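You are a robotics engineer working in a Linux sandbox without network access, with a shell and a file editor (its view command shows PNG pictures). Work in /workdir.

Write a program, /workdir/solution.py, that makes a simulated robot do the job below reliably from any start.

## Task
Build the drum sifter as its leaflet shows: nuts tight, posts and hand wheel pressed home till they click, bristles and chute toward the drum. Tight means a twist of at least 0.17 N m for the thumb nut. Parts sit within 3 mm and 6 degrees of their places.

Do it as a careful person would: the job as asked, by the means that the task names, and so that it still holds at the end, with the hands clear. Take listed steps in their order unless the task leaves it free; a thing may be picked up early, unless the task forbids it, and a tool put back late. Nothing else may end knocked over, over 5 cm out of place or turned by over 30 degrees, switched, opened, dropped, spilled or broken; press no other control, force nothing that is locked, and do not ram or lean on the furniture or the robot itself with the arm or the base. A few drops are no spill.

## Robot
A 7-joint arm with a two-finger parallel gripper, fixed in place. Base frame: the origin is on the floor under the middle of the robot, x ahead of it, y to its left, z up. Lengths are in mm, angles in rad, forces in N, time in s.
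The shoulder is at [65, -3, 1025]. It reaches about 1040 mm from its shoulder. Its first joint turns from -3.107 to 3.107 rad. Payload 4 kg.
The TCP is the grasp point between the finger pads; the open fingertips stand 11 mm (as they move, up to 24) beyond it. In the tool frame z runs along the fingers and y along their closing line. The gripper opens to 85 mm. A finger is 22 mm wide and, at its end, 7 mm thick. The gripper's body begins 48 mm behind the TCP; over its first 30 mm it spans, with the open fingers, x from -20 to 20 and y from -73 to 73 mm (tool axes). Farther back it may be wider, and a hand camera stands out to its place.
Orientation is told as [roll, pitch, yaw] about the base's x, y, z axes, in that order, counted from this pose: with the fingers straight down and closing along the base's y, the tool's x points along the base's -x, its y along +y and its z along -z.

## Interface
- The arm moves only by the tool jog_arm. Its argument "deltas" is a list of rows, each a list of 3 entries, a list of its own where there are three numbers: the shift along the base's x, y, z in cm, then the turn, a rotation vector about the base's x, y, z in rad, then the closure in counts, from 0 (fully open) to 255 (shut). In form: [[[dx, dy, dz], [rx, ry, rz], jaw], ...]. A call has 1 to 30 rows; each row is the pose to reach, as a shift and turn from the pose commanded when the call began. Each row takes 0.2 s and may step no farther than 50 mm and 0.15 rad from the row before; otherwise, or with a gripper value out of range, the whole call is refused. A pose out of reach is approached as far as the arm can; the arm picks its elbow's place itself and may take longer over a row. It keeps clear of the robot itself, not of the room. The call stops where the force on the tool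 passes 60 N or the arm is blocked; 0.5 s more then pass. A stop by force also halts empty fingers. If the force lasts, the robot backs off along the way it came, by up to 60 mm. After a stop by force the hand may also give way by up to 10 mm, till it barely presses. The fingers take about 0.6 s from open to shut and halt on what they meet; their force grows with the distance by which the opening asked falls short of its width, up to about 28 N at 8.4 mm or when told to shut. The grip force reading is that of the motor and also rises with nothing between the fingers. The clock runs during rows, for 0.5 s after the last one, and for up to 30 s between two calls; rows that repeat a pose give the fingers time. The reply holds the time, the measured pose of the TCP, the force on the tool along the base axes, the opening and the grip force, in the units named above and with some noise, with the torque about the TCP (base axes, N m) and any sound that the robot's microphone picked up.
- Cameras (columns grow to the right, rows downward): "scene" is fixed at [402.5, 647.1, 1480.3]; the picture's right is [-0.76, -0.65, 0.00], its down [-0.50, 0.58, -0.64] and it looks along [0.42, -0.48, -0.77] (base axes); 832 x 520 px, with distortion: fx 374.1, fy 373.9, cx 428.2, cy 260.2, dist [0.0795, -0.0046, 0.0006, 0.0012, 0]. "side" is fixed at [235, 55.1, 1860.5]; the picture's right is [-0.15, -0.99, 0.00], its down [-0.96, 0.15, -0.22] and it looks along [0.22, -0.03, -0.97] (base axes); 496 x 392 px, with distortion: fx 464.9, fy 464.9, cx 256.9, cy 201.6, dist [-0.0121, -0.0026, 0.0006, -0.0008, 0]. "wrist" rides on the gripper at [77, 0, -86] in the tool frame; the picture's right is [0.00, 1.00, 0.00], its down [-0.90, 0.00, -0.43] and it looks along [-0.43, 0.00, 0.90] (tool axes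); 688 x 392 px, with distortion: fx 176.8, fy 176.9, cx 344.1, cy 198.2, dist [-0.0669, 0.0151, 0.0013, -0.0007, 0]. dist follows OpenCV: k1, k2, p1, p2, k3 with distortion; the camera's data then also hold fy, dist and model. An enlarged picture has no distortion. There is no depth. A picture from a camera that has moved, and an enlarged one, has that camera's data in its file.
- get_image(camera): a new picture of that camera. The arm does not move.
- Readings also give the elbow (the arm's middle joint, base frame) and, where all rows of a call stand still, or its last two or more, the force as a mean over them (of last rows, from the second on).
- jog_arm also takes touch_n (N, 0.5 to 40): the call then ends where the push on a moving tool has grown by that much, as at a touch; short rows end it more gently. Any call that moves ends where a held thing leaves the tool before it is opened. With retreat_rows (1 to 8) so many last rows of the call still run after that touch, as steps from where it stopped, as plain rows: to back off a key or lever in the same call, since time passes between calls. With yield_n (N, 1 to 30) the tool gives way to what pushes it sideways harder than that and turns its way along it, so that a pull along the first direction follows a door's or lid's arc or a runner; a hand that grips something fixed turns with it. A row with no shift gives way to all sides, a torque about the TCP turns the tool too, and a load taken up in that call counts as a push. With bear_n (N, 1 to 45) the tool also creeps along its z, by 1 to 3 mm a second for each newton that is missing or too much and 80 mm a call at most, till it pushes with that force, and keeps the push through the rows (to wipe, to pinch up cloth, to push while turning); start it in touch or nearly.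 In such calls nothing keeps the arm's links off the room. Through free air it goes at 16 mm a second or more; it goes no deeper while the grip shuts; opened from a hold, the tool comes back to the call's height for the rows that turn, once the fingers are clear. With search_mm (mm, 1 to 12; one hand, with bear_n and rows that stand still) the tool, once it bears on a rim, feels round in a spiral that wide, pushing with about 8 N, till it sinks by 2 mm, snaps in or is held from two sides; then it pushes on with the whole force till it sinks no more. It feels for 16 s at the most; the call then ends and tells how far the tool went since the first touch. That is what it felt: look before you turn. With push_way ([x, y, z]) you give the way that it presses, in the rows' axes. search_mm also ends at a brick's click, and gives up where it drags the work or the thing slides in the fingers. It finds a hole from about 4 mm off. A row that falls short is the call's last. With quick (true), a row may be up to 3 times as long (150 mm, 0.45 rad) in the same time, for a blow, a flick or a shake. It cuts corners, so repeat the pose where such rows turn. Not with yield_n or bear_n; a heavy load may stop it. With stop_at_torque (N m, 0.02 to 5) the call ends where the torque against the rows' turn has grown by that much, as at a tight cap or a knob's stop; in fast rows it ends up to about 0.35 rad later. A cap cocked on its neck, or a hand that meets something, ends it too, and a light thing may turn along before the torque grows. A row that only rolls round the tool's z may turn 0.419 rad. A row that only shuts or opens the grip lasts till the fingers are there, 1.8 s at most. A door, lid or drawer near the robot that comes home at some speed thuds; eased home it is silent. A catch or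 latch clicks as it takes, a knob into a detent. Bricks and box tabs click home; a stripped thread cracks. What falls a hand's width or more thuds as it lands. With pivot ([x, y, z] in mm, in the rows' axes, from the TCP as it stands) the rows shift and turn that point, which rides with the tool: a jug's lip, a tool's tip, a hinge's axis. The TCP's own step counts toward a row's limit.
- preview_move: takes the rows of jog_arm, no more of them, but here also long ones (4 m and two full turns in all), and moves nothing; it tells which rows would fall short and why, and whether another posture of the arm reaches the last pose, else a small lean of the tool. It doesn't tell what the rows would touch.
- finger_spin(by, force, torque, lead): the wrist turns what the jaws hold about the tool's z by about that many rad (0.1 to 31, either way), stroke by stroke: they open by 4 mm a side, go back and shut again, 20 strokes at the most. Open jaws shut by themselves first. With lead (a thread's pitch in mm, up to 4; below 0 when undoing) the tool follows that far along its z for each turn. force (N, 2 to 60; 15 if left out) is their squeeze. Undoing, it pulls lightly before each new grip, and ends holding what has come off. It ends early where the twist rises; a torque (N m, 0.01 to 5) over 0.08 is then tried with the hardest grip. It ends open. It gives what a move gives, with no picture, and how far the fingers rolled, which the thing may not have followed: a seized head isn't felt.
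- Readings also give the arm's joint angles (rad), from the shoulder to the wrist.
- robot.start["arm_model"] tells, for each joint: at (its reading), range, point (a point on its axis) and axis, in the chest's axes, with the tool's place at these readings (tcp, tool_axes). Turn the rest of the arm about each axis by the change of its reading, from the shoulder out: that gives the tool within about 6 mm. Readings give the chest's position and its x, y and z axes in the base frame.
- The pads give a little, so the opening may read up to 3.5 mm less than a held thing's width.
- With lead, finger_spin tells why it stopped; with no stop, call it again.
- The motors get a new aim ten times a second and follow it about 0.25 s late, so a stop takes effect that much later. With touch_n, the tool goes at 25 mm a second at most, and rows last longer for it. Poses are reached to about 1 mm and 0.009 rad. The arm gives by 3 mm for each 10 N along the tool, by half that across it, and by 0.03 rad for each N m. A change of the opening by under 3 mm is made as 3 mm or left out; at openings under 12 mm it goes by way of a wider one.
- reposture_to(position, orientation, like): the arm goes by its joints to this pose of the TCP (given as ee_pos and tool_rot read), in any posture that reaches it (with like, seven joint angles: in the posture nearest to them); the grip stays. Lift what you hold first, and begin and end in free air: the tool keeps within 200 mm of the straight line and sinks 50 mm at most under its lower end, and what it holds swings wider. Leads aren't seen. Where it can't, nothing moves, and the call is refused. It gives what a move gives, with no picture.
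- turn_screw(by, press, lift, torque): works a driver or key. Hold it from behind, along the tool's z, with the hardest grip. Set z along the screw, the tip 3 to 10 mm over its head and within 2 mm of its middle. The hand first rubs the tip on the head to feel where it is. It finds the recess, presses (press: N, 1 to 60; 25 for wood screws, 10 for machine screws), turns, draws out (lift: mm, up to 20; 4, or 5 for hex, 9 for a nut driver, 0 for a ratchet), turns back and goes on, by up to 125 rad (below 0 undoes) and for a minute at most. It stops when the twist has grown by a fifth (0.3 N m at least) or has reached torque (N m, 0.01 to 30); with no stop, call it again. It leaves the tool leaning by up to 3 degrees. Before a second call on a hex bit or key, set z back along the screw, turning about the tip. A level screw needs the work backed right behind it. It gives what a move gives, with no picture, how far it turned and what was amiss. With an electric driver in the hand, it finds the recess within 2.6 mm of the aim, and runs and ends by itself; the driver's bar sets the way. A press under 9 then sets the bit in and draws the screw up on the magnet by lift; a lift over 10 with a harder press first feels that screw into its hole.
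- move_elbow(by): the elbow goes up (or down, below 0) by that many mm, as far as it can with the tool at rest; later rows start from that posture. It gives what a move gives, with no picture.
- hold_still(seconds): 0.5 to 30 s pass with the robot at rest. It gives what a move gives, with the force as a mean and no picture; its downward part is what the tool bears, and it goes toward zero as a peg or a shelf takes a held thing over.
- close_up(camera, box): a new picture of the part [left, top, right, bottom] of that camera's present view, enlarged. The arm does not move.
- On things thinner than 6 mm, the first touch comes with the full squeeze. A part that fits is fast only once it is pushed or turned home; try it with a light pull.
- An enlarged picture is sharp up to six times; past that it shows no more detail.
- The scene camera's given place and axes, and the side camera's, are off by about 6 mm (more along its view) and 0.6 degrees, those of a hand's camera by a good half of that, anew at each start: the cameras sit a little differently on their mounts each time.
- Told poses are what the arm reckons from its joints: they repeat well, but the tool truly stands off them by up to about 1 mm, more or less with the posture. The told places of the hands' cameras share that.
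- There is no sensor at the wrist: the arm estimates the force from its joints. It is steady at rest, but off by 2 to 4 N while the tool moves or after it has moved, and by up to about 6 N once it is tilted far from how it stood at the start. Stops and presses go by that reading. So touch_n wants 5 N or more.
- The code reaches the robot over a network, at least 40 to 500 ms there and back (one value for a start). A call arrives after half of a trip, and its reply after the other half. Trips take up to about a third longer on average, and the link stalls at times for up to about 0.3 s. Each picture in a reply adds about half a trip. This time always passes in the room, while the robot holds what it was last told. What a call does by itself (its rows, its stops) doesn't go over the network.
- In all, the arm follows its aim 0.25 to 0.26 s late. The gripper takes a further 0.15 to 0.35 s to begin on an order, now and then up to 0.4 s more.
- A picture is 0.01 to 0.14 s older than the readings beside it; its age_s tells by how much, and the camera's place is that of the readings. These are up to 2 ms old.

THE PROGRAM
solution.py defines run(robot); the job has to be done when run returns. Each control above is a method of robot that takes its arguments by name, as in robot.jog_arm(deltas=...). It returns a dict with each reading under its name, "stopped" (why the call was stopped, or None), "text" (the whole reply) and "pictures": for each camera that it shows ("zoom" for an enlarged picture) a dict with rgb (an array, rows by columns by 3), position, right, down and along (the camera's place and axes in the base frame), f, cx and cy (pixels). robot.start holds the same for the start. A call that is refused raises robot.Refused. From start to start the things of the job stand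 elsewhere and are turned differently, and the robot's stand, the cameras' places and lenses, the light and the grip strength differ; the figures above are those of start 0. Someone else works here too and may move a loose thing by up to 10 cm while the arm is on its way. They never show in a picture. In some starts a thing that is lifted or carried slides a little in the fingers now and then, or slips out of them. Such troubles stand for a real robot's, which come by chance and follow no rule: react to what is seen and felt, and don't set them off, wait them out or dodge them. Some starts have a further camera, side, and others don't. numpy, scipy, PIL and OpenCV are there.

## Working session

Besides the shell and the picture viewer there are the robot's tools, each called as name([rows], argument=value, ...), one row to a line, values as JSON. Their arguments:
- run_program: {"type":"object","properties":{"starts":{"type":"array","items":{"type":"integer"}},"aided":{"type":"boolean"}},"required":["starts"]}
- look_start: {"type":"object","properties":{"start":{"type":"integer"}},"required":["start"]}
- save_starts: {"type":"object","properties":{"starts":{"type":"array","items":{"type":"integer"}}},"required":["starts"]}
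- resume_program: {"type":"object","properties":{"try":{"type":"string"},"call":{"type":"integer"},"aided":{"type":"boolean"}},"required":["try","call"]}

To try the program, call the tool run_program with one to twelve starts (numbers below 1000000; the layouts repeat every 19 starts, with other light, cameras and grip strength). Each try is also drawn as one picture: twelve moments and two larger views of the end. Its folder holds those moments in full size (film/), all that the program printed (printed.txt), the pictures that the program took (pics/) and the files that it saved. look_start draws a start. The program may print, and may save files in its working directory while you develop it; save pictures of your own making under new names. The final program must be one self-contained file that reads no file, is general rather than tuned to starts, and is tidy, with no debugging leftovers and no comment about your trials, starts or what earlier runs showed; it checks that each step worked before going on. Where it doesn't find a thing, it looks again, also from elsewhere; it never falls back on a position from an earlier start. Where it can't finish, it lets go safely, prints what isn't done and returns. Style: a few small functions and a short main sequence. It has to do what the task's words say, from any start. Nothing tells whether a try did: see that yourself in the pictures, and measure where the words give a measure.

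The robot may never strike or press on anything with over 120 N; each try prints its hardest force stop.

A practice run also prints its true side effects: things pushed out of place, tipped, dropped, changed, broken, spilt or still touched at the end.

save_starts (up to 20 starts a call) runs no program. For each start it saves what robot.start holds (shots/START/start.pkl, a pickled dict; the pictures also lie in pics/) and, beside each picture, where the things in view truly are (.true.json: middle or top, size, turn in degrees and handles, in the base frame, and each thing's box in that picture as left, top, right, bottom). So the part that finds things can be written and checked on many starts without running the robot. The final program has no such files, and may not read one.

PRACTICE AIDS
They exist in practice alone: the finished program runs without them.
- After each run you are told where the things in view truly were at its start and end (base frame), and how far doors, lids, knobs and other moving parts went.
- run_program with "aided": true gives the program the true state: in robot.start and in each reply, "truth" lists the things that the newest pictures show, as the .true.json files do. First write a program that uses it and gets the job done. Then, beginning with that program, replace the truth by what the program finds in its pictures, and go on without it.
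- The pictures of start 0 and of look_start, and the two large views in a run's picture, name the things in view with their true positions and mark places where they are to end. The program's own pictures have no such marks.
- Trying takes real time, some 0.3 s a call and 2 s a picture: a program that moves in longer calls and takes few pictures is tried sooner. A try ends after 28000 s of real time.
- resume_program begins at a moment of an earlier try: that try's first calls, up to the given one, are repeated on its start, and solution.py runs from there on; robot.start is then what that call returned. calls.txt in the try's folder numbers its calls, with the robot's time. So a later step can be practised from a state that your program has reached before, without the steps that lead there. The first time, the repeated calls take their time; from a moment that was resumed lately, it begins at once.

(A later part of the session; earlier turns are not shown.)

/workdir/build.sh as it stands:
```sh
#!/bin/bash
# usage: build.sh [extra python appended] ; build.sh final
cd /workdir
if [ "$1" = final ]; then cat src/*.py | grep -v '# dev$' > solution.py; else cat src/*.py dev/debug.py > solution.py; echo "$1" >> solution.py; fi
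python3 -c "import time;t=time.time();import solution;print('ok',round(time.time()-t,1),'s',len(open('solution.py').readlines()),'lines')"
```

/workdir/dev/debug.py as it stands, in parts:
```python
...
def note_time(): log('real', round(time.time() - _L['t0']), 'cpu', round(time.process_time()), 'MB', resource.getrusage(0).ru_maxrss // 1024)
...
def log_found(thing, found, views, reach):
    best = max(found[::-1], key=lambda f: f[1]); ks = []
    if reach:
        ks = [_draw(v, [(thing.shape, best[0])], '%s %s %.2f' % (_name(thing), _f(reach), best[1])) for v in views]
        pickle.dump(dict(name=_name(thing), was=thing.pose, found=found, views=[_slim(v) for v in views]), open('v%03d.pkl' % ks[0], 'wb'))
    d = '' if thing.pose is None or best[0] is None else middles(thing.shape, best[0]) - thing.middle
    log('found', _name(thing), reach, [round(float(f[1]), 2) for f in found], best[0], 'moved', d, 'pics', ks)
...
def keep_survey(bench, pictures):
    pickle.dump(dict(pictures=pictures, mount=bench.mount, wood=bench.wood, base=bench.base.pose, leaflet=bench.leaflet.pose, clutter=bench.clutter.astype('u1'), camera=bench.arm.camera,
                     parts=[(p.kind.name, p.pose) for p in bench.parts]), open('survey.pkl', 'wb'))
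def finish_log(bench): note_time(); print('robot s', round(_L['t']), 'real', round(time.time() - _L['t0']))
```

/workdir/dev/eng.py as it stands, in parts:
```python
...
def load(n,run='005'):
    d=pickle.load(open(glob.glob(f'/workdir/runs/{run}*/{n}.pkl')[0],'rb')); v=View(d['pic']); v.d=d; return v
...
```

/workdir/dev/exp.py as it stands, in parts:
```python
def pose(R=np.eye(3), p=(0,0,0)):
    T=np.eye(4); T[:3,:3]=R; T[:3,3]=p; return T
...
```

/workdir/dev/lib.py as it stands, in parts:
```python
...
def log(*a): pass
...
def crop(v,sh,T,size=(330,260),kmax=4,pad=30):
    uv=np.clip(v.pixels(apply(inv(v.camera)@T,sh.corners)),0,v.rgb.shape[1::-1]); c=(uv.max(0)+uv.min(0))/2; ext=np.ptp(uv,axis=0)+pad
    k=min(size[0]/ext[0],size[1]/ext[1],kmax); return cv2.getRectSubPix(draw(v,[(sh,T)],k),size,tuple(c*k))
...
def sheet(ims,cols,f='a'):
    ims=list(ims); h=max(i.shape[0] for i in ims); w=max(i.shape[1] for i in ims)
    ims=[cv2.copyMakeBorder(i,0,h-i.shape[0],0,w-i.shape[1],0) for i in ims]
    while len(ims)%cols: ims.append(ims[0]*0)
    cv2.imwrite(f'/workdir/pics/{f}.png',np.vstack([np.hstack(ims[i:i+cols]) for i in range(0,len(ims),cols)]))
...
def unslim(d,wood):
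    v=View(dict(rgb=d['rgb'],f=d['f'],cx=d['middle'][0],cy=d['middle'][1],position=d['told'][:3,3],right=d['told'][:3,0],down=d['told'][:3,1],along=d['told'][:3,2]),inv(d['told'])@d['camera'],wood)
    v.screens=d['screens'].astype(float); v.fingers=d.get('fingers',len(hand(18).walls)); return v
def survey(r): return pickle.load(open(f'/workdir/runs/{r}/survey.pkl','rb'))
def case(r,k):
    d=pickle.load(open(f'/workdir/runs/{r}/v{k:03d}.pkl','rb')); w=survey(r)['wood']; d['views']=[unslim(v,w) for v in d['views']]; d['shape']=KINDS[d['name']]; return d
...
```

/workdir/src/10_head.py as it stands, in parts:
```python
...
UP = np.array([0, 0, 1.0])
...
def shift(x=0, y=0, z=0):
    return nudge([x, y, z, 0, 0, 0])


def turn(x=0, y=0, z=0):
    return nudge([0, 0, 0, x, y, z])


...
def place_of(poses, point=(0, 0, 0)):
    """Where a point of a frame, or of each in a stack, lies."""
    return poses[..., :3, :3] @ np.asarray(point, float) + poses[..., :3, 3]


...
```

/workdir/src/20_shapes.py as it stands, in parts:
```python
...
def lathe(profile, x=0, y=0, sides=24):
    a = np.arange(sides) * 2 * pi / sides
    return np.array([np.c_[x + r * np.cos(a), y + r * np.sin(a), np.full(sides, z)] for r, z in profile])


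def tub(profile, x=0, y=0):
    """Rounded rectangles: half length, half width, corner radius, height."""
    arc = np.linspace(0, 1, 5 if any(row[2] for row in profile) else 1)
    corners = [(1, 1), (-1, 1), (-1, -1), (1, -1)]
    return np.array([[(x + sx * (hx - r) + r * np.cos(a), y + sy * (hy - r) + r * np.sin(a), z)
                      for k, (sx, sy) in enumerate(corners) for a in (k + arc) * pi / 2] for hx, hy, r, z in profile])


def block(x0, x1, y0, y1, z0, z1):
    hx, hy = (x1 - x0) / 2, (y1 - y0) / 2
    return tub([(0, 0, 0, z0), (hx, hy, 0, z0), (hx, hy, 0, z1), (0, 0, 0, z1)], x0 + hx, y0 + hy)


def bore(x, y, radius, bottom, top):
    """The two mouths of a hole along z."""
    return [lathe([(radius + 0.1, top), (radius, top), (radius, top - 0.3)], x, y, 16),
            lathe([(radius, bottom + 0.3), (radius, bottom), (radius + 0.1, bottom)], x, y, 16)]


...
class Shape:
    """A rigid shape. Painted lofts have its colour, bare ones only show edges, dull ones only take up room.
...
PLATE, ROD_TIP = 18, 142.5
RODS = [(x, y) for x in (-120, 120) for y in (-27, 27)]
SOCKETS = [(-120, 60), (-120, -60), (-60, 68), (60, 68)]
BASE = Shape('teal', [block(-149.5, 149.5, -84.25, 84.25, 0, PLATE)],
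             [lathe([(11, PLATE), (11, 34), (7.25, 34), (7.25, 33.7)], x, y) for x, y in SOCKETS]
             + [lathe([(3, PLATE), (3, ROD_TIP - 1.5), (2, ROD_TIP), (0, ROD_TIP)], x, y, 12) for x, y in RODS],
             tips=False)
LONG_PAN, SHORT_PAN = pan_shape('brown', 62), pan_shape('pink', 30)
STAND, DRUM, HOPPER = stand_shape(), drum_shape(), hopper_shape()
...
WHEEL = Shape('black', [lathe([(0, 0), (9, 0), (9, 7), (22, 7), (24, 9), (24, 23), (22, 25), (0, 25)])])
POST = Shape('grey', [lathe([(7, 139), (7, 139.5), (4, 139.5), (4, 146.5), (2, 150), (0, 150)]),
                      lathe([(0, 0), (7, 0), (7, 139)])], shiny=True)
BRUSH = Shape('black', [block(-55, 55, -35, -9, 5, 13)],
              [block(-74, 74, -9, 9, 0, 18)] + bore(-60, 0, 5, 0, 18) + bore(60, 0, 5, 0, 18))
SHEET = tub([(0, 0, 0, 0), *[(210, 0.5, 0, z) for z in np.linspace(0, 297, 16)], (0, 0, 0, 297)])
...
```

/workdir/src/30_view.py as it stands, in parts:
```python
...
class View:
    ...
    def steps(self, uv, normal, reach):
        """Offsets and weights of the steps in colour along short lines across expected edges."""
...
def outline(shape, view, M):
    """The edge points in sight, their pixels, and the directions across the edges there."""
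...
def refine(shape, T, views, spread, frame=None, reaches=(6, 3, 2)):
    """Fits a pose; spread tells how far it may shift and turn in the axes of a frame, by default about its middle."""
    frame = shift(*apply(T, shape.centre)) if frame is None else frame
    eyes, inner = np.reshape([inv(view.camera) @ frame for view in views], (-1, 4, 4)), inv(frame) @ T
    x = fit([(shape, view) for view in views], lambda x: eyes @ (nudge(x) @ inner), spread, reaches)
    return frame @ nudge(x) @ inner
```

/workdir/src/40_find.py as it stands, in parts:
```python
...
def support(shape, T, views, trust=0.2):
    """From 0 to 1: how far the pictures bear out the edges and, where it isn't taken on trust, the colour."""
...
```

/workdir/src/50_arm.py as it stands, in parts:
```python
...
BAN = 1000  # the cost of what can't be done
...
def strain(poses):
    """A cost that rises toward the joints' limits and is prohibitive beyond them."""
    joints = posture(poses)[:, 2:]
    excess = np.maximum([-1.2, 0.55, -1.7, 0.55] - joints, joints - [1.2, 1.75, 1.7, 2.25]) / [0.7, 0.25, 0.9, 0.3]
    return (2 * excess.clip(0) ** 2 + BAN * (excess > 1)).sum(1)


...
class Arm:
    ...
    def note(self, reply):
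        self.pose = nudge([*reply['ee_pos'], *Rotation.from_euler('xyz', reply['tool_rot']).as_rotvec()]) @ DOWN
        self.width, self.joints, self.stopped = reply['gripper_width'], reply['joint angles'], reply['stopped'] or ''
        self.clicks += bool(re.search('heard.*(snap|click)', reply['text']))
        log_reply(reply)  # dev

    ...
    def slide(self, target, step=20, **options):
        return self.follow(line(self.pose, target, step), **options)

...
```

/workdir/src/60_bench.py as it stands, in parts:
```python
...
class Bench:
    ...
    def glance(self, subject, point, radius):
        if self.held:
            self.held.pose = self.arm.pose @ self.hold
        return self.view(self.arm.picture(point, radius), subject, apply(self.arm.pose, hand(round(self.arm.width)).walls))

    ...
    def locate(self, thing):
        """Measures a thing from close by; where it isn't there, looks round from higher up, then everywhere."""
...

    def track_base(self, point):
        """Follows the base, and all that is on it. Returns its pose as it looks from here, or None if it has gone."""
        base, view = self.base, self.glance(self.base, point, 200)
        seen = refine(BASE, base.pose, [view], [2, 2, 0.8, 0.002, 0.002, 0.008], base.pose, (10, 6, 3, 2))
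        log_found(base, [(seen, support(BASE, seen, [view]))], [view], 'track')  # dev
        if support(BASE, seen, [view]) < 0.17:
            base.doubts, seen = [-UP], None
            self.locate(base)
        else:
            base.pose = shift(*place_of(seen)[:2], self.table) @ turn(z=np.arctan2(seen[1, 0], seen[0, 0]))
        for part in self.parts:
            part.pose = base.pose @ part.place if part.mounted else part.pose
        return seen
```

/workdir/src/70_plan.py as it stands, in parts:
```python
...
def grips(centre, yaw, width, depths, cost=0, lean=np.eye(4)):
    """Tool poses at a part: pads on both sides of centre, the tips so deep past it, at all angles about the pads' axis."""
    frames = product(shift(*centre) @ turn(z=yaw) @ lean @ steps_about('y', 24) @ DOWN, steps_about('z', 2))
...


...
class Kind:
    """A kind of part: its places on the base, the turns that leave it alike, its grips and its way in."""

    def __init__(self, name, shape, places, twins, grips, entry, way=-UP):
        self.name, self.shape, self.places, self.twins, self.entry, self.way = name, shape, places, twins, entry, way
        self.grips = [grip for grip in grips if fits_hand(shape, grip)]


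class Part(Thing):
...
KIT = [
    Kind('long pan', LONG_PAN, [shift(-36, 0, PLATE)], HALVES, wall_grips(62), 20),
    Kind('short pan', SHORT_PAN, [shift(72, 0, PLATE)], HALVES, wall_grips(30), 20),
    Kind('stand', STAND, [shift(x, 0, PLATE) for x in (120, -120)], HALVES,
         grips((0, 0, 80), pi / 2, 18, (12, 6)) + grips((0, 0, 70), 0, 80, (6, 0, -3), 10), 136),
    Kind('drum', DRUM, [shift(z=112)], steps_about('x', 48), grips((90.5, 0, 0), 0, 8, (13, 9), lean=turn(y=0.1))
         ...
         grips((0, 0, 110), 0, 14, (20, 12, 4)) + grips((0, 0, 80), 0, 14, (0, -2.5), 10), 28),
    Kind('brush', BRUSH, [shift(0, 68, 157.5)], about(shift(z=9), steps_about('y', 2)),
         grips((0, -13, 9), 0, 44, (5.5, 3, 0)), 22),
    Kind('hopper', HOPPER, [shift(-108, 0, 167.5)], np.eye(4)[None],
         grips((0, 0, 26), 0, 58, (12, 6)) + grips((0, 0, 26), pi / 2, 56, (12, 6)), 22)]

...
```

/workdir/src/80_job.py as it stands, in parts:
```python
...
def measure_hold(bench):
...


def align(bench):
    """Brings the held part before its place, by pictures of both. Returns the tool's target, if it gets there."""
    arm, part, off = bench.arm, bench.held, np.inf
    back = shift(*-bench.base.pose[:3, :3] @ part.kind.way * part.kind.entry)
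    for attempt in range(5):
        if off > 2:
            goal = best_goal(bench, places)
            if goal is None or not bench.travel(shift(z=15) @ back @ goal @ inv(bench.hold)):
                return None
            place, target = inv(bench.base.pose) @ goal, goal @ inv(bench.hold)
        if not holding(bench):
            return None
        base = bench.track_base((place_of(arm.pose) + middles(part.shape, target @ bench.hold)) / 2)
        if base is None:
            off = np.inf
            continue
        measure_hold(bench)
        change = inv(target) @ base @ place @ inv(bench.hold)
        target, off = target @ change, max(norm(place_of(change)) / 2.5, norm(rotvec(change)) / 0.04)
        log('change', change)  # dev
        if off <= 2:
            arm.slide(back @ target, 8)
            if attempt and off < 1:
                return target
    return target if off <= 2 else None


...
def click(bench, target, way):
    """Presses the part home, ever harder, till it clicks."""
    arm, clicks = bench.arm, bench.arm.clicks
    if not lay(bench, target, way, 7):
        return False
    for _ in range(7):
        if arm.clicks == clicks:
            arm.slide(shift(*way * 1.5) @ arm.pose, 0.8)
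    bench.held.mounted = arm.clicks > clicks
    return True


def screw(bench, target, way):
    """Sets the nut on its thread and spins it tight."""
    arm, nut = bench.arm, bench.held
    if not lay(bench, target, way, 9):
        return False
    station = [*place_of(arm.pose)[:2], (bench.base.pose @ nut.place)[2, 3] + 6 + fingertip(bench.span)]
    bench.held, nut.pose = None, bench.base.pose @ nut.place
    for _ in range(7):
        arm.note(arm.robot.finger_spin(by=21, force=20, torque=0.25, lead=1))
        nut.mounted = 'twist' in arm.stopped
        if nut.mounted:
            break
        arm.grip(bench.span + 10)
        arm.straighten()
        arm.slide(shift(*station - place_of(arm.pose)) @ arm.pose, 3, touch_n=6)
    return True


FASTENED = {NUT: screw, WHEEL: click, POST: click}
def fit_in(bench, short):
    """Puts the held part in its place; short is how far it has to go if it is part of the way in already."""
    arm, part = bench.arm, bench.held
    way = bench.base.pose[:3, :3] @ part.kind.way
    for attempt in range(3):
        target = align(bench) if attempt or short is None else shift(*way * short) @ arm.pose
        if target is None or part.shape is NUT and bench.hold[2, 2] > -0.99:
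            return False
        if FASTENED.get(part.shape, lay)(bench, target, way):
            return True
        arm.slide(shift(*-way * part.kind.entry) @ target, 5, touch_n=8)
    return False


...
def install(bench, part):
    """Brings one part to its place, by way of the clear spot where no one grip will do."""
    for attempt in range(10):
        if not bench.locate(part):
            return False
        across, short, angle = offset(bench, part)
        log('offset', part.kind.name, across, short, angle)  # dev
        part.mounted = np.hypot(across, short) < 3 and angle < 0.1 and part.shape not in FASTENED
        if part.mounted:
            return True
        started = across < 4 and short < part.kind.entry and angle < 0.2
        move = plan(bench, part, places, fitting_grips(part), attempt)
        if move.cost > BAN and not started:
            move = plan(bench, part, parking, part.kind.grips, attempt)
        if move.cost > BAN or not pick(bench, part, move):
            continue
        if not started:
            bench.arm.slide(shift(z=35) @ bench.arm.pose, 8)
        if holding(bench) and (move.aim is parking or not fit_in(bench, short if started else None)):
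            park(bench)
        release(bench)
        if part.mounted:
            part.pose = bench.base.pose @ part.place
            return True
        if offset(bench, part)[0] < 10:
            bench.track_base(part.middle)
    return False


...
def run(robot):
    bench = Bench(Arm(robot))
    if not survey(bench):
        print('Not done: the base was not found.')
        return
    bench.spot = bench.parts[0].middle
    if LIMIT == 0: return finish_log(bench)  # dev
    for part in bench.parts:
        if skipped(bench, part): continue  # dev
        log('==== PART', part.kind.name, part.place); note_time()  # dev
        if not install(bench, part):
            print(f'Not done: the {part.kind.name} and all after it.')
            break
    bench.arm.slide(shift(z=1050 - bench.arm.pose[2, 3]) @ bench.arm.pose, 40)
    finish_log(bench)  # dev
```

View /workdir/pics/b.png

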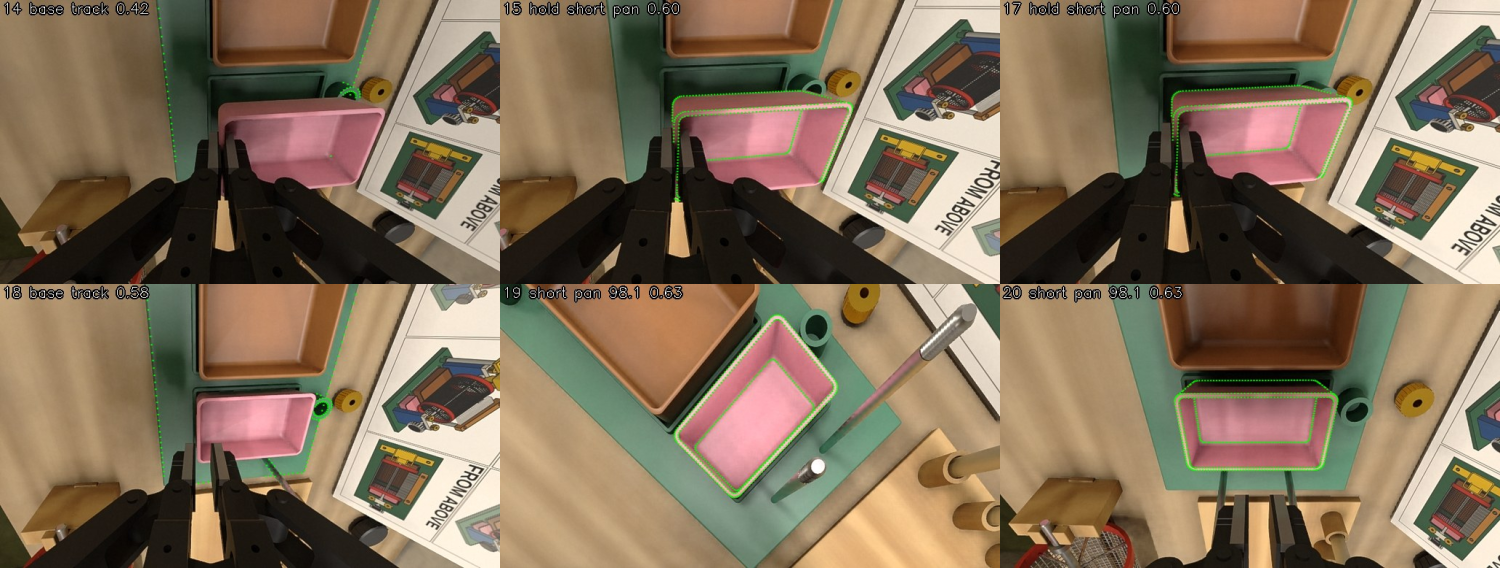

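View /workdir/pics/a.png

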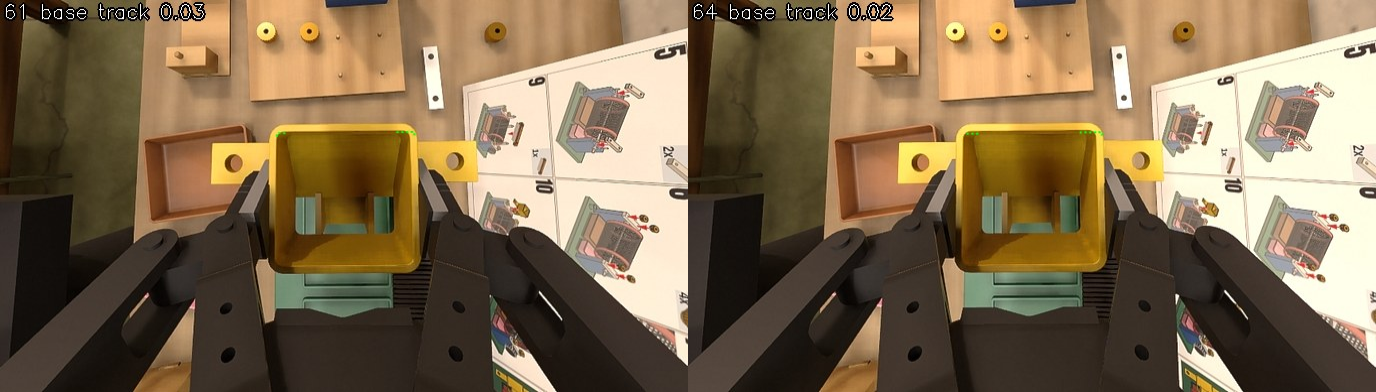

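```bash
cd /workdir/dev && cat > c6.py <<'E'
from lib import *
R=['018_start13','018_start7','018_start1','018_start14']
data=[]
for r in R:
    s=survey(r)
    for d in pickle.load(open(f'/workdir/runs/{r}/calib.pkl','rb'))[:6]:
        v=unslim(d,s['wood']); v.camera=v.told@s['mount']
        B=refine(BASE,s['base'],[v],[2,2,1,.002,.002,.005],s['base']); data.append((v,inv(v.camera)@B))
def frame(p):
    x,hx,hy,w,h=p; return [tub([(hx+w,hy+w,0,18),(hx+w,hy+w,0,18+h),(hx,hy,0,18+h),(hx,hy,0,18),(0,0,0,18)],x)]
def score(p):
    sh=Shape('teal',frame(p)); S=[]
    for v,M in data:
        q,uv,n=outline(sh,v,M)
        if len(q)>5: o,w=v.steps(uv,n,3); S.append((w*np.exp(-.5*(o/.8)**2)).max(1).mean())
    return np.mean(S)
out=[]
for p0 in ([-36,61,49,3,5],[72,29,49,3,5]):
  res=[]
  for dp in ([0,0,0,0,0],[0,-1,-1,0,-2],[0,0,0,1,2],[-1,1,1,0,0]):
    p=np.array(p0,float)+dp; best=score(p)
    for step in (1,.5,.25):
      for k in (0,1,2,3,4,1,2):
        for sg in (1,-1):
            while True:
                q=p.copy(); q[k]+=sg*step; s=score(q)
                if s<=best: break
                p,best=q,s
    print(p,best,flush=True); res.append((best,p))
  out+=frame(max(res,key=lambda a:a[0])[1])
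sh=Shape('teal',out); ims=[]
for v,M in data[6:8]:
    ims.append(crop(v,sh,v.camera@M,(750,800),4,20))
sheet(ims,2)
E
OMP_NUM_THREADS=1 python3 c6.py
```

```text
[-36.  61.  49.   4.   5.] 0.5943853241385257
[-36.    60.    48.     2.5    2.25] 0.6848634085091335
[-36.    60.75  48.75   2.25   5.5 ] 0.6680040546704298
[-37.    62.    49.     3.75   4.75] 0.5372540441018638
[70.   29.   49.    4.    4.75] 0.5602246393462614
[70.5  28.25 48.    2.25  2.25] 0.6780731499736498
[70.25 28.75 48.75  2.5   5.75] 0.653551381621586
[71.75 30.25 49.   -0.5   5.25] 0.5728836542692798
```

View /workdir/pics/a.png

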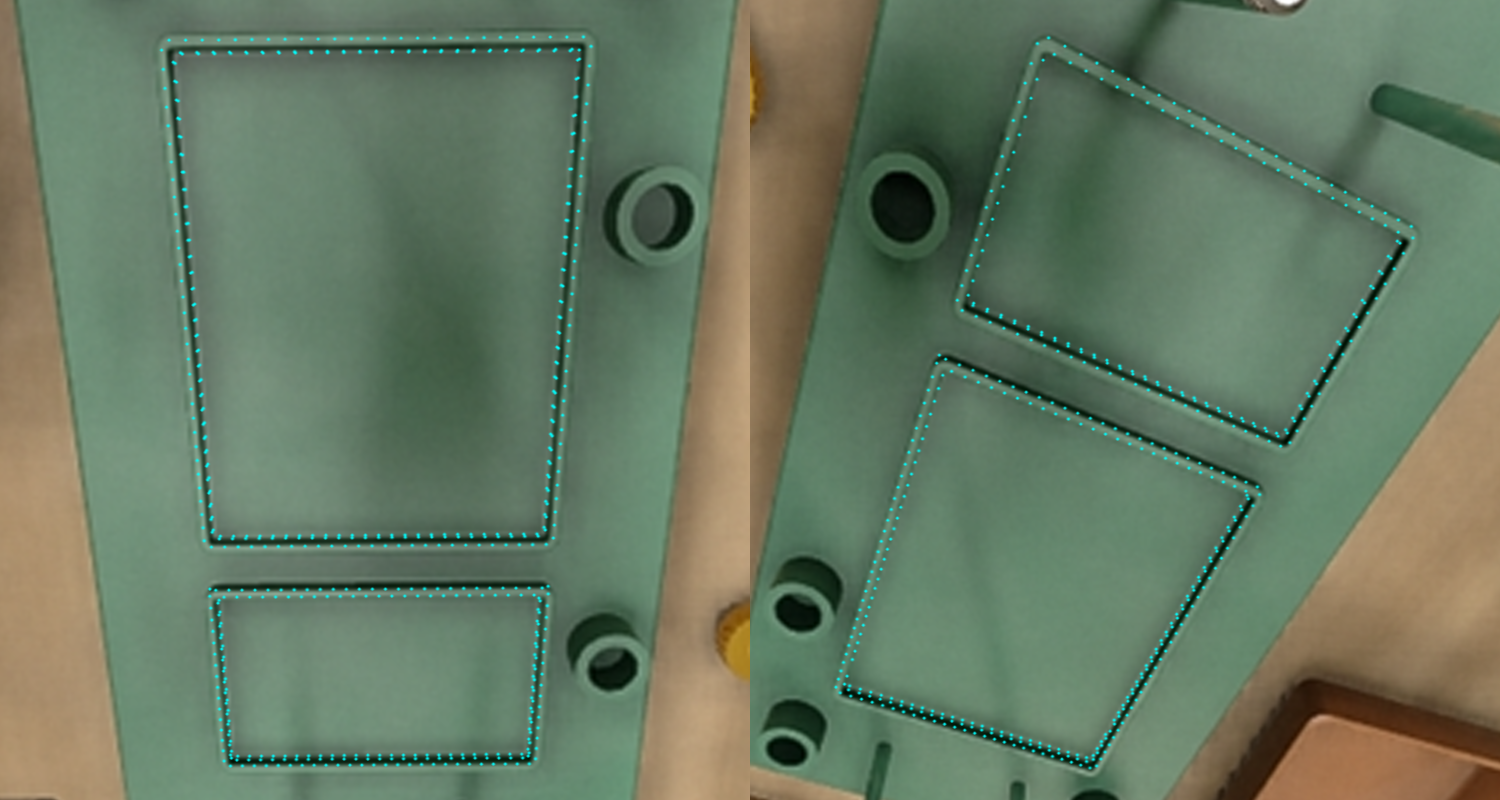

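```bash
cd /workdir/dev && sed -i 's/for dp in (.*):/for dp in ([0,-.25,-.25,-.75,.5],[-1.75*(p0[0]>0),-.25,-.25,-.75,1.5],[-2*(p0[0]>0),-.5,-.5,-.5,0]):/' c6.py && (OMP_NUM_THREADS=1 python3 c6.py > /tmp/o1 &
cat > c7.py <<'E'
from lib import *
import re
R=['018_start13','018_start7','018_start1','018_start14']
def cases(name,n):
    out=[]
    for r in R:
        for l in open(f'/workdir/runs/{r}/log.txt'):
            m=re.search(r'found %s (\S+) .*pics \[(\d+)'%name,l)
            if m: out.append((r,int(m[2])))
    C=[]
    for r,k in out[::max(len(out)//n,1)]:
        d=case(r,k); T,sc=max(d['found'],key=lambda f:f[1])
        if sc>.4: C+=[(T,v) for v in d['views']]
    return C
def errs(sh,v,M):
    p,uv,n=outline(sh,v,M); o,w=v.steps(uv,n,3); return (w*np.exp(-.5*(o/.8)**2)).max(1).mean() if len(p)>5 else 0
def opt(make,p,C,spread):
    def score(p):
        sh=make(*p); return np.mean([errs(sh,v,inv(v.camera)@refine(sh,T,[v],spread,reaches=(4,2))) for T,v in C])
    p=np.array(p,float); best=score(p); print(len(C),p,best)
    for step in (1,.5):
      for k in range(len(p)):
        for sg in (1,-1):
            while True:
                q=p.copy(); q[k]+=sg*step; s=score(q)
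                if s<=best+.001: break
                p,best=q,s
      print(p,best,flush=True)
    return make(*p)
def post(s,c,r,t): return Shape('grey',[lathe([(0,0),(7,0),(7,s),(r,s),(r,c),(t,150),(0,150)])])
def brush(hx,L,a,b,W,h): return Shape('black',[block(-hx,hx,-L,-9,a,b)],[block(-W,W,-9,9,0,18)]+bore(-60,0,h,0,18)+bore(60,0,h,0,18))
def hopper(z0,z1,x0,x1,W,h,top,bot):
    box = tub([(25.5, 26.5, 2.5, bot), (28, 29, 5, bot), (28, 29, 5, top), (25.5, 26.5, 2.5, top), (25.5, 26.5, 2.5, 5)])
    return Shape('yellow', [box, block(x0, x1, -W, -29, z0, z1), block(x0, x1, 29, W, z0, z1)],bore(-12, -60, h, z0, z1) + bore(-12, 60, h, z0, z1))
opt(post,[139.5,146.5,4,2],cases('post',14),[1,1,1,0,0,0])
opt(brush,[55,35,5,13,74,5],cases('brush',10),[1,1,1,.02,.02,.01])
opt(hopper,[-10,-3,-23,-1,72,5,39,-2],cases('hopper',10),[1,1,1,.02,.02,.01])
E
OMP_NUM_THREADS=1 python3 c7.py; wait; cat /tmp/o1); python3 - <<'E'
import json,glob,pickle
T={}
for f in glob.glob('/workdir/shots/13/pics/*.true.json'):
    for t in json.load(open(f))['things']: T[t['name']]={k:v for k,v in t.items() if k!='box'}
for k in ('drum brush','feed hopper','metal post'): print(T[k])
d=pickle.load(open('/workdir/shots/13/start.pkl','rb')); print([j['range'] for j in d['arm_model']['joints']] if 'joints' in d['arm_model'] else d['arm_model'].keys())
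E
```

```text
24 [139.5 146.5   4.    2. ] 0.7038603231382005
[138.5 146.5   4.    2. ] 0.7609284692384731
[138.  146.5   4.    2. ] 0.7756764425701306
22 [55. 35.  5. 13. 74.  5.] 0.685961162482491
[55. 34.  6. 11. 74.  5.] 0.7113021255669734
[55.  34.5  6.5 11.  74.   4.5] 0.7303365230036185
18 [-10.  -3. -23.  -1.  72.   5.  39.  -2.] 0.7806753661561354
[-10.  -3. -23.  -1.  72.   5.  39.  -2.] 0.7806753661561354
[-10.   -2.5 -23.   -1.   72.    5.   39.   -2. ] 0.7842455561689179
[-36.    60.75  48.75   2.25   5.5 ] 0.6680040546704298
[-36.    60.75  48.75   2.25   5.5 ] 0.6680040546704298
[-36.  61.  49.   2.   5.] 0.6669477397246434
[70.   28.75 49.    2.25  5.5 ] 0.6614376969149182
[70.   29.   49.    1.75  4.5 ] 0.6836580375778
[70.   28.75 49.    2.25  5.5 ] 0.6614376969149182
{'name': 'drum brush', 'centre': [502.0, -206.0, 758.0], 'size': [148.0, 44.0, 18.0], 'yaw': -90.0, 'tilt': 0, 'foot_top_z': [749.0, 767.0]}
{'name': 'feed hopper', 'centre': [327.0, 349.0, 787.0], 'size': [56.0, 144.0, 78.0], 'yaw': 16.0, 'tilt': 0, 'foot_top_z': [748.0, 826.0]}
{'name': 'metal post', 'centre': [608.0, -205.0, 824.0], 'size': [14.0, 14.0, 150.0], 'yaw': -90.0, 'tilt': 0, 'foot_top_z': [749.0, 899.0]}
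dict_keys(['at', 'range', 'point', 'axis', 'slides', 'tcp', 'tool_axes'])
```

```bash
cd /workdir && ls runs/018_start7/pics | sed 's/^[0-9]*_//' | sort | uniq -c; grep -n "42[0-9]\.[0-9]" runs/018_start7/calls.txt | head; python3 - <<'E'
import pickle
d=pickle.load(open('/workdir/shots/13/start.pkl','rb')); print(d['arm_model']['range'])
def sub(f, a, b):
    s=open(f).read(); assert s.count(a)==1,(f,a,s.count(a)); open(f,'w').write(s.replace(a,b))
f='src/20_shapes.py'
sub(f,"[(7, 139), (7, 139.5), (4, 139.5),","[(7, 137.4), (7, 138), (4, 138),")
sub(f,"(7, 0), (7, 139)]","(7, 0), (7, 137.4)]")
sub(f,"block(-55, 55, -35, -9, 5, 13)","block(-55, 55, -35, -9, 6.5, 11.5)")
sub(f,"bore(-60, 0, 5, 0, 18) + bore(60, 0, 5, 0, 18)","bore(-60, 0, 4.7, 0, 18) + bore(60, 0, 4.7, 0, 18)")
sub(f,'''x, y, 12) for x, y in RODS],
''','''x, y, 12) for x, y in RODS]
             + [tub([(hx + 2, 51, 0, PLATE + 5), (hx, 49, 0, PLATE + 5), (hx, 49, 0, PLATE)], x) for x, hx in FRAMES],
''')
sub(f,"[tub([(hx + 2, 51, 0, PLATE + 5), (hx, 49, 0, PLATE + 5), (hx, 49, 0, PLATE)], x) for x, hx in FRAMES]","[tub([(hx + 2, 51, 0, PLATE), (hx + 2, 51, 0, 23), (hx, 49, 0, 23), (hx, 49, 0, PLATE)], x) for x, hx in FRAMES]")
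sub(f,"BASE = Shape(","FRAMES = [(-36, 61), (70, 29)]\nBASE = Shape(")
f='src/70_plan.py'
sub(f,"shift(72, 0, PLATE)","shift(70, 0, PLATE)")
sub(f,'''    """A kind of part: its places on the base, the turns that leave it alike, its grips and its way in."""

    def __init__(self, name, shape, places, twins, grips, entry, way=-UP):
        self.name, self.shape, self.places, self.twins, self.entry, self.way = name, shape, places, twins, entry, way
''','''    """A kind of part: its places on the base, the turns that leave it alike, its grips, its way in and its overhang."""

    def __init__(self, name, shape, places, twins, grips, entry, way=-UP, overhang=None):
        self.name, self.shape, self.places, self.twins = name, shape, places, twins
        self.entry, self.way, self.overhang = entry, way, overhang
''')
sub(f,"shift(0, 68, 157.5)","shift(0, 68, 156)")
sub(f,"(5.5, 3, 0)), 22)","(5.5, 3, 0)), 22, overhang=(0, -1, 0))")
sub(f,"shift(-108, 0, 167.5)","shift(-108, 0, 166)")
sub(f,"grips((0, 0, 26), 0, 58, (12, 6)) + grips((0, 0, 26), pi / 2, 56, (12, 6)), 22)","grips((0, 0, 26), pi / 2, 56, (12, 6)) + grips((0, 0, 26), 0, 58, (12, 6), 12), 22, overhang=(1, 0, 0))")
f='src/50_arm.py'
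sub(f,'''    excess = np.maximum([-1.2, 0.55, -1.7, 0.55] - joints, joints - [1.2, 1.75, 1.7, 2.25]) / [0.7, 0.25, 0.9, 0.3]
    return (2 * excess.clip(0) ** 2 + BAN * (excess > 1)).sum(1)''','''    excess = np.maximum([-1.2, 0.55, -1.7, 0.55] - joints, joints - [1.2, 1.75, 1.7, 2.25]) / [0.7, 0.25, 0.9, 0.3]
    return (2 * excess.clip(0) ** 2 + BAN * ((joints < [-2.6, 0.15, -2.6, 0.25]) | (joints > [2.6, 2, 2.6, 2.52]))).sum(1)''')
f='src/60_bench.py'
s=open(f).read()
s=s[:s.index("    def track_base")]+'''    def track_base(self, point):
        """Follows the base, and all that is on it; returns its pose as it looks from here, or None if that is unclear."""
        base, view = self.base, self.glance(self.base, point, 200)
        seen = refine(BASE, base.pose, [view], [2, 2, 0.8, 0.002, 0.002, 0.008], base.pose, (10, 6, 3, 2))
        log_found(base, [(seen, support(BASE, seen, [view]))], [view], 'track')  # dev
        if support(BASE, seen, [view]) > 0.17:
            self.move_base(seen)
            return seen

    def move_base(self, pose):
        self.base.pose = shift(*place_of(pose)[:2], self.table) @ turn(z=np.arctan2(pose[1, 0], pose[0, 0]))
        for part in self.parts:
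            part.pose = self.base.pose @ part.place if part.mounted else part.pose

    def locate_base(self):
        self.base.doubts = [-UP]
        self.locate(self.base)
        self.move_base(self.base.pose)
'''
open(f,'w').write(s)
f='src/80_job.py'
sub(f,'''        if base is None:
            off = np.inf
            continue
        measure_hold(bench)
        change = inv(target) @ base @ place @ inv(bench.hold)
''','''        if base is None and not attempt:
            bench.locate_base()
            continue
        measure_hold(bench)
        change = inv(target) @ (bench.base.pose if base is None else base) @ place @ inv(bench.hold)
''')
sub(f,'''    for _ in range(7):
        if arm.clicks == clicks:
            arm.slide(shift(*way * 1.5) @ arm.pose, 0.8)
''','''    for _ in range(10):
        if arm.clicks == clicks and (place_of(arm.pose) - place_of(target)) @ way < 7:
            arm.slide(shift(*way * 2.5) @ arm.pose, 1)
''')
sub(f,'''        if FASTENED.get(part.shape, lay)(bench, target, way):
            return True
''','''        if FASTENED.get(part.shape, lay)(bench, target, way):
            if part.kind.overhang:  # with the pins against the back of its holes, it can't sag
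                arm.slide(shift(*bench.base.pose[:3, :3] @ part.kind.overhang * 2.5) @ arm.pose, 0.6)
            return True
''')
sub(f,"started = across < 4 and","started = part.shape in FASTENED and across < 4 and")
sub(f,"    if not survey(bench):\n","    if RESUME: resume(bench)  # dev\n    if not bench.parts and not survey(bench):\n")
open('dev/debug.py','a').write('''RESUME = None
def resume(bench):
    run, done = RESUME; s = pickle.load(open(f'/workdir/runs/{run}/survey.pkl', 'rb'))
    bench.mount, bench.wood, bench.base.pose, bench.leaflet.pose, bench.clutter = s['mount'], s['wood'], s['base'], s['leaflet'], s['clutter'].astype('f4')
    bench.table = s['base'][2, 3]; bench.parts = [Part(kind, place) for kind in KIT for place in kind.places]
    for k, (p, (_, T)) in enumerate(zip(bench.parts, s['parts'])): p.pose, p.mounted = T, k in done
    bench.spot = bench.parts[0].middle; bench.move_base(bench.base.pose); keep_survey(bench, [])
    global skipped
    skipped = lambda bench, part: part.mounted or bench.parts.index(part) < max(done)
def log_truth(robot, names=('brush', 'hopper')):
    r = robot.get_image(camera='wrist')
    log('truth', [(t['name'].split()[-1], t['centre'], t['tilt']) for t in r.get('truth', []) if t['name'].split()[-1] in names])
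''')
sub(f,"    bench.spot = bench.parts[0].middle\n","    bench.spot = bench.parts[0].middle if bench.spot is None else bench.spot\n")
sub(f,"        log('offset', part.kind.name, across, short, angle)  # dev\n","        log('offset', part.kind.name, across, short, angle)  # dev\n        if TRUTH and across < 9: log_truth(bench.arm.robot)  # dev\n")
sub('dev/debug.py',"def finish_log(bench): note_time();","TRUTH = False\ndef finish_log(bench):\n    for k in range(4 * TRUTH): log_truth(bench.arm.robot); bench.arm.note(bench.arm.robot.hold_still(seconds=30))\n    note_time();")
E
```

```text
      1 scene.json
      1 scene.png
      1 side.json
      1 side.png
      1 wrist.json
      1 wrist.png
    157 zoom.json
    157 zoom.png
256:256 420.6 s jog_arm
257:257 421.6 s jog_arm
258:258 422.6 s jog_arm
259:259 425.2 s jog_arm
260:260 426.8 s jog_arm
[[-3.05433, 3.05433], [-2.19911, 2.19911], [-3.05433, 3.05433], [0.03491, 2.53073], [-3.05433, 3.05433], [-2.04204, 2.04204], [-3.05433, 3.05433]]
```

```bash
cd /workdir && ./build.sh "TRUTH=True; ONLY={13:'post brush hopper',14:'post brush hopper',1:'post brush hopper'}"
cat > sm.sh <<'E'
#!/bin/bash
# sm.sh RUN... : one line per part
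for r in "$@"; do echo "== $r $(grep -h ' real ' /workdir/runs/$r/log.txt | tail -1) | $(tr '\n' ' ' < /workdir/runs/$r/printed.txt | cut -c1-300)"; python3 - $r <<'P'
import sys,re
out=[];cur=''
for l in open(f'/workdir/runs/{sys.argv[1]}/log.txt'):
    w=l.split(); t=w[0]
    if 'PART' in l: out.append(cur); cur='%s %s:'%(t,l.split('PART ')[1].split(' <')[0].replace(' pan',''))
    elif w[1]=='short': cur+=' s%.0f'%float(w[2])
    elif w[1]=='offset':
        a,s,g=map(float,w[-3:]); cur+=' [%.1f %.1f %.2f]'%(a,s,g) if a<15 else ' @'
    elif w[1]=='LOST': cur+=' LOST'
    elif w[1]=='plan' and float(w[2])>25: cur+=' p%.0f'%float(w[2])
    elif w[1]=='goal' and float(w[2])>25: cur+=' g%.0f'%float(w[2])
    elif w[1]=='hold' and w[2] not in '01': cur+=' H'
    elif w[1]=='truth': cur+=' T'+re.sub(r"[\[\]\(\)',]|\.0",'',l.split('truth ')[1].strip())
    elif w[1]=='found':
        m=re.search(r'found (\D+?) (\S+) \[([^\]]*)\]',l); sc=max(map(float,m[3].split(',')))
        if m[2]=='hover' and sc<.33: cur+=' hov%.2f'%sc
        elif m[2]=='track' and sc<.17: cur+=' trk'
        elif m[2]=='260': cur+=' wide%.2f'%sc
        elif m[2]=='None' and sc<.3: cur+=' %s%.2f'%(m[1],sc)
        elif m[2][0].isdigit() and sc<.37: cur+=' low%.2f'%sc
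    elif w[1]=='.':
        if 'heard' in l: cur+=' '+re.search(r'heard: (\w+)',l)[1]
        if 'feel' in w[2]: cur+=' feel'
        if 'rolled' in l: cur+=' r%.0f'%float(re.search(r'rolled: (\S+)',l)[1])+('!' if 'twist' in l else '?' if 'stopped' in l else '')
        if 'park/advance' in w[2]: cur+=' PARK'
        if 'limit' in l or 'blocked' in l: cur+=' FORCE@'+t
        if 'out of reach' in l and 'straighten' not in w[2] and 'sweep' not in w[2]: cur+=' oor@'+t
        if w[2].endswith('pick') and 'TOUCH' in l: cur+=' picktouch@'+t
print(' | '.join(out+[cur]))
P
done
E
chmod +x sm.sh; ./sm.sh 018_start7
```

```text
ok 1.6 s 1343 lines
== 018_start7   787 real 688 cpu 152 MB 539 | Not done: the hopper and all after it. robot s 787 real 688 
 | 103 long: @ s0 [0.8 -0.6 0.00] | 171 short: @ s8 feel s2 [3.0 -0.3 0.00] | 226 post: @ s0 [0.7 1.1 0.00] s1 snap | 302 post: @ s0 snap | 344 post: @ s0 snap | 384 post: @ s1 snap | 427 brush: @ s-3 [0.4 -3.4 0.15] s-3 [0.0 -3.8 0.22] s-4 [1.1 -2.4 0.07] | 526 hopper: @ s-1 [1.1 -1.4 0.13] s-2 [1.4 -1.4 0.13] s-1 [1.5 -1.5 0.15] s-2 [0.1 -1.4 0.15] s-2 [1.3 -1.9 0.23] s-1 [0.9 -1.7 0.18] s-2 [0.3 -2.4 0.22] s0 [1.0 -1.2 0.13] s-1 [0.4 -0.9 0.14] s-1
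```

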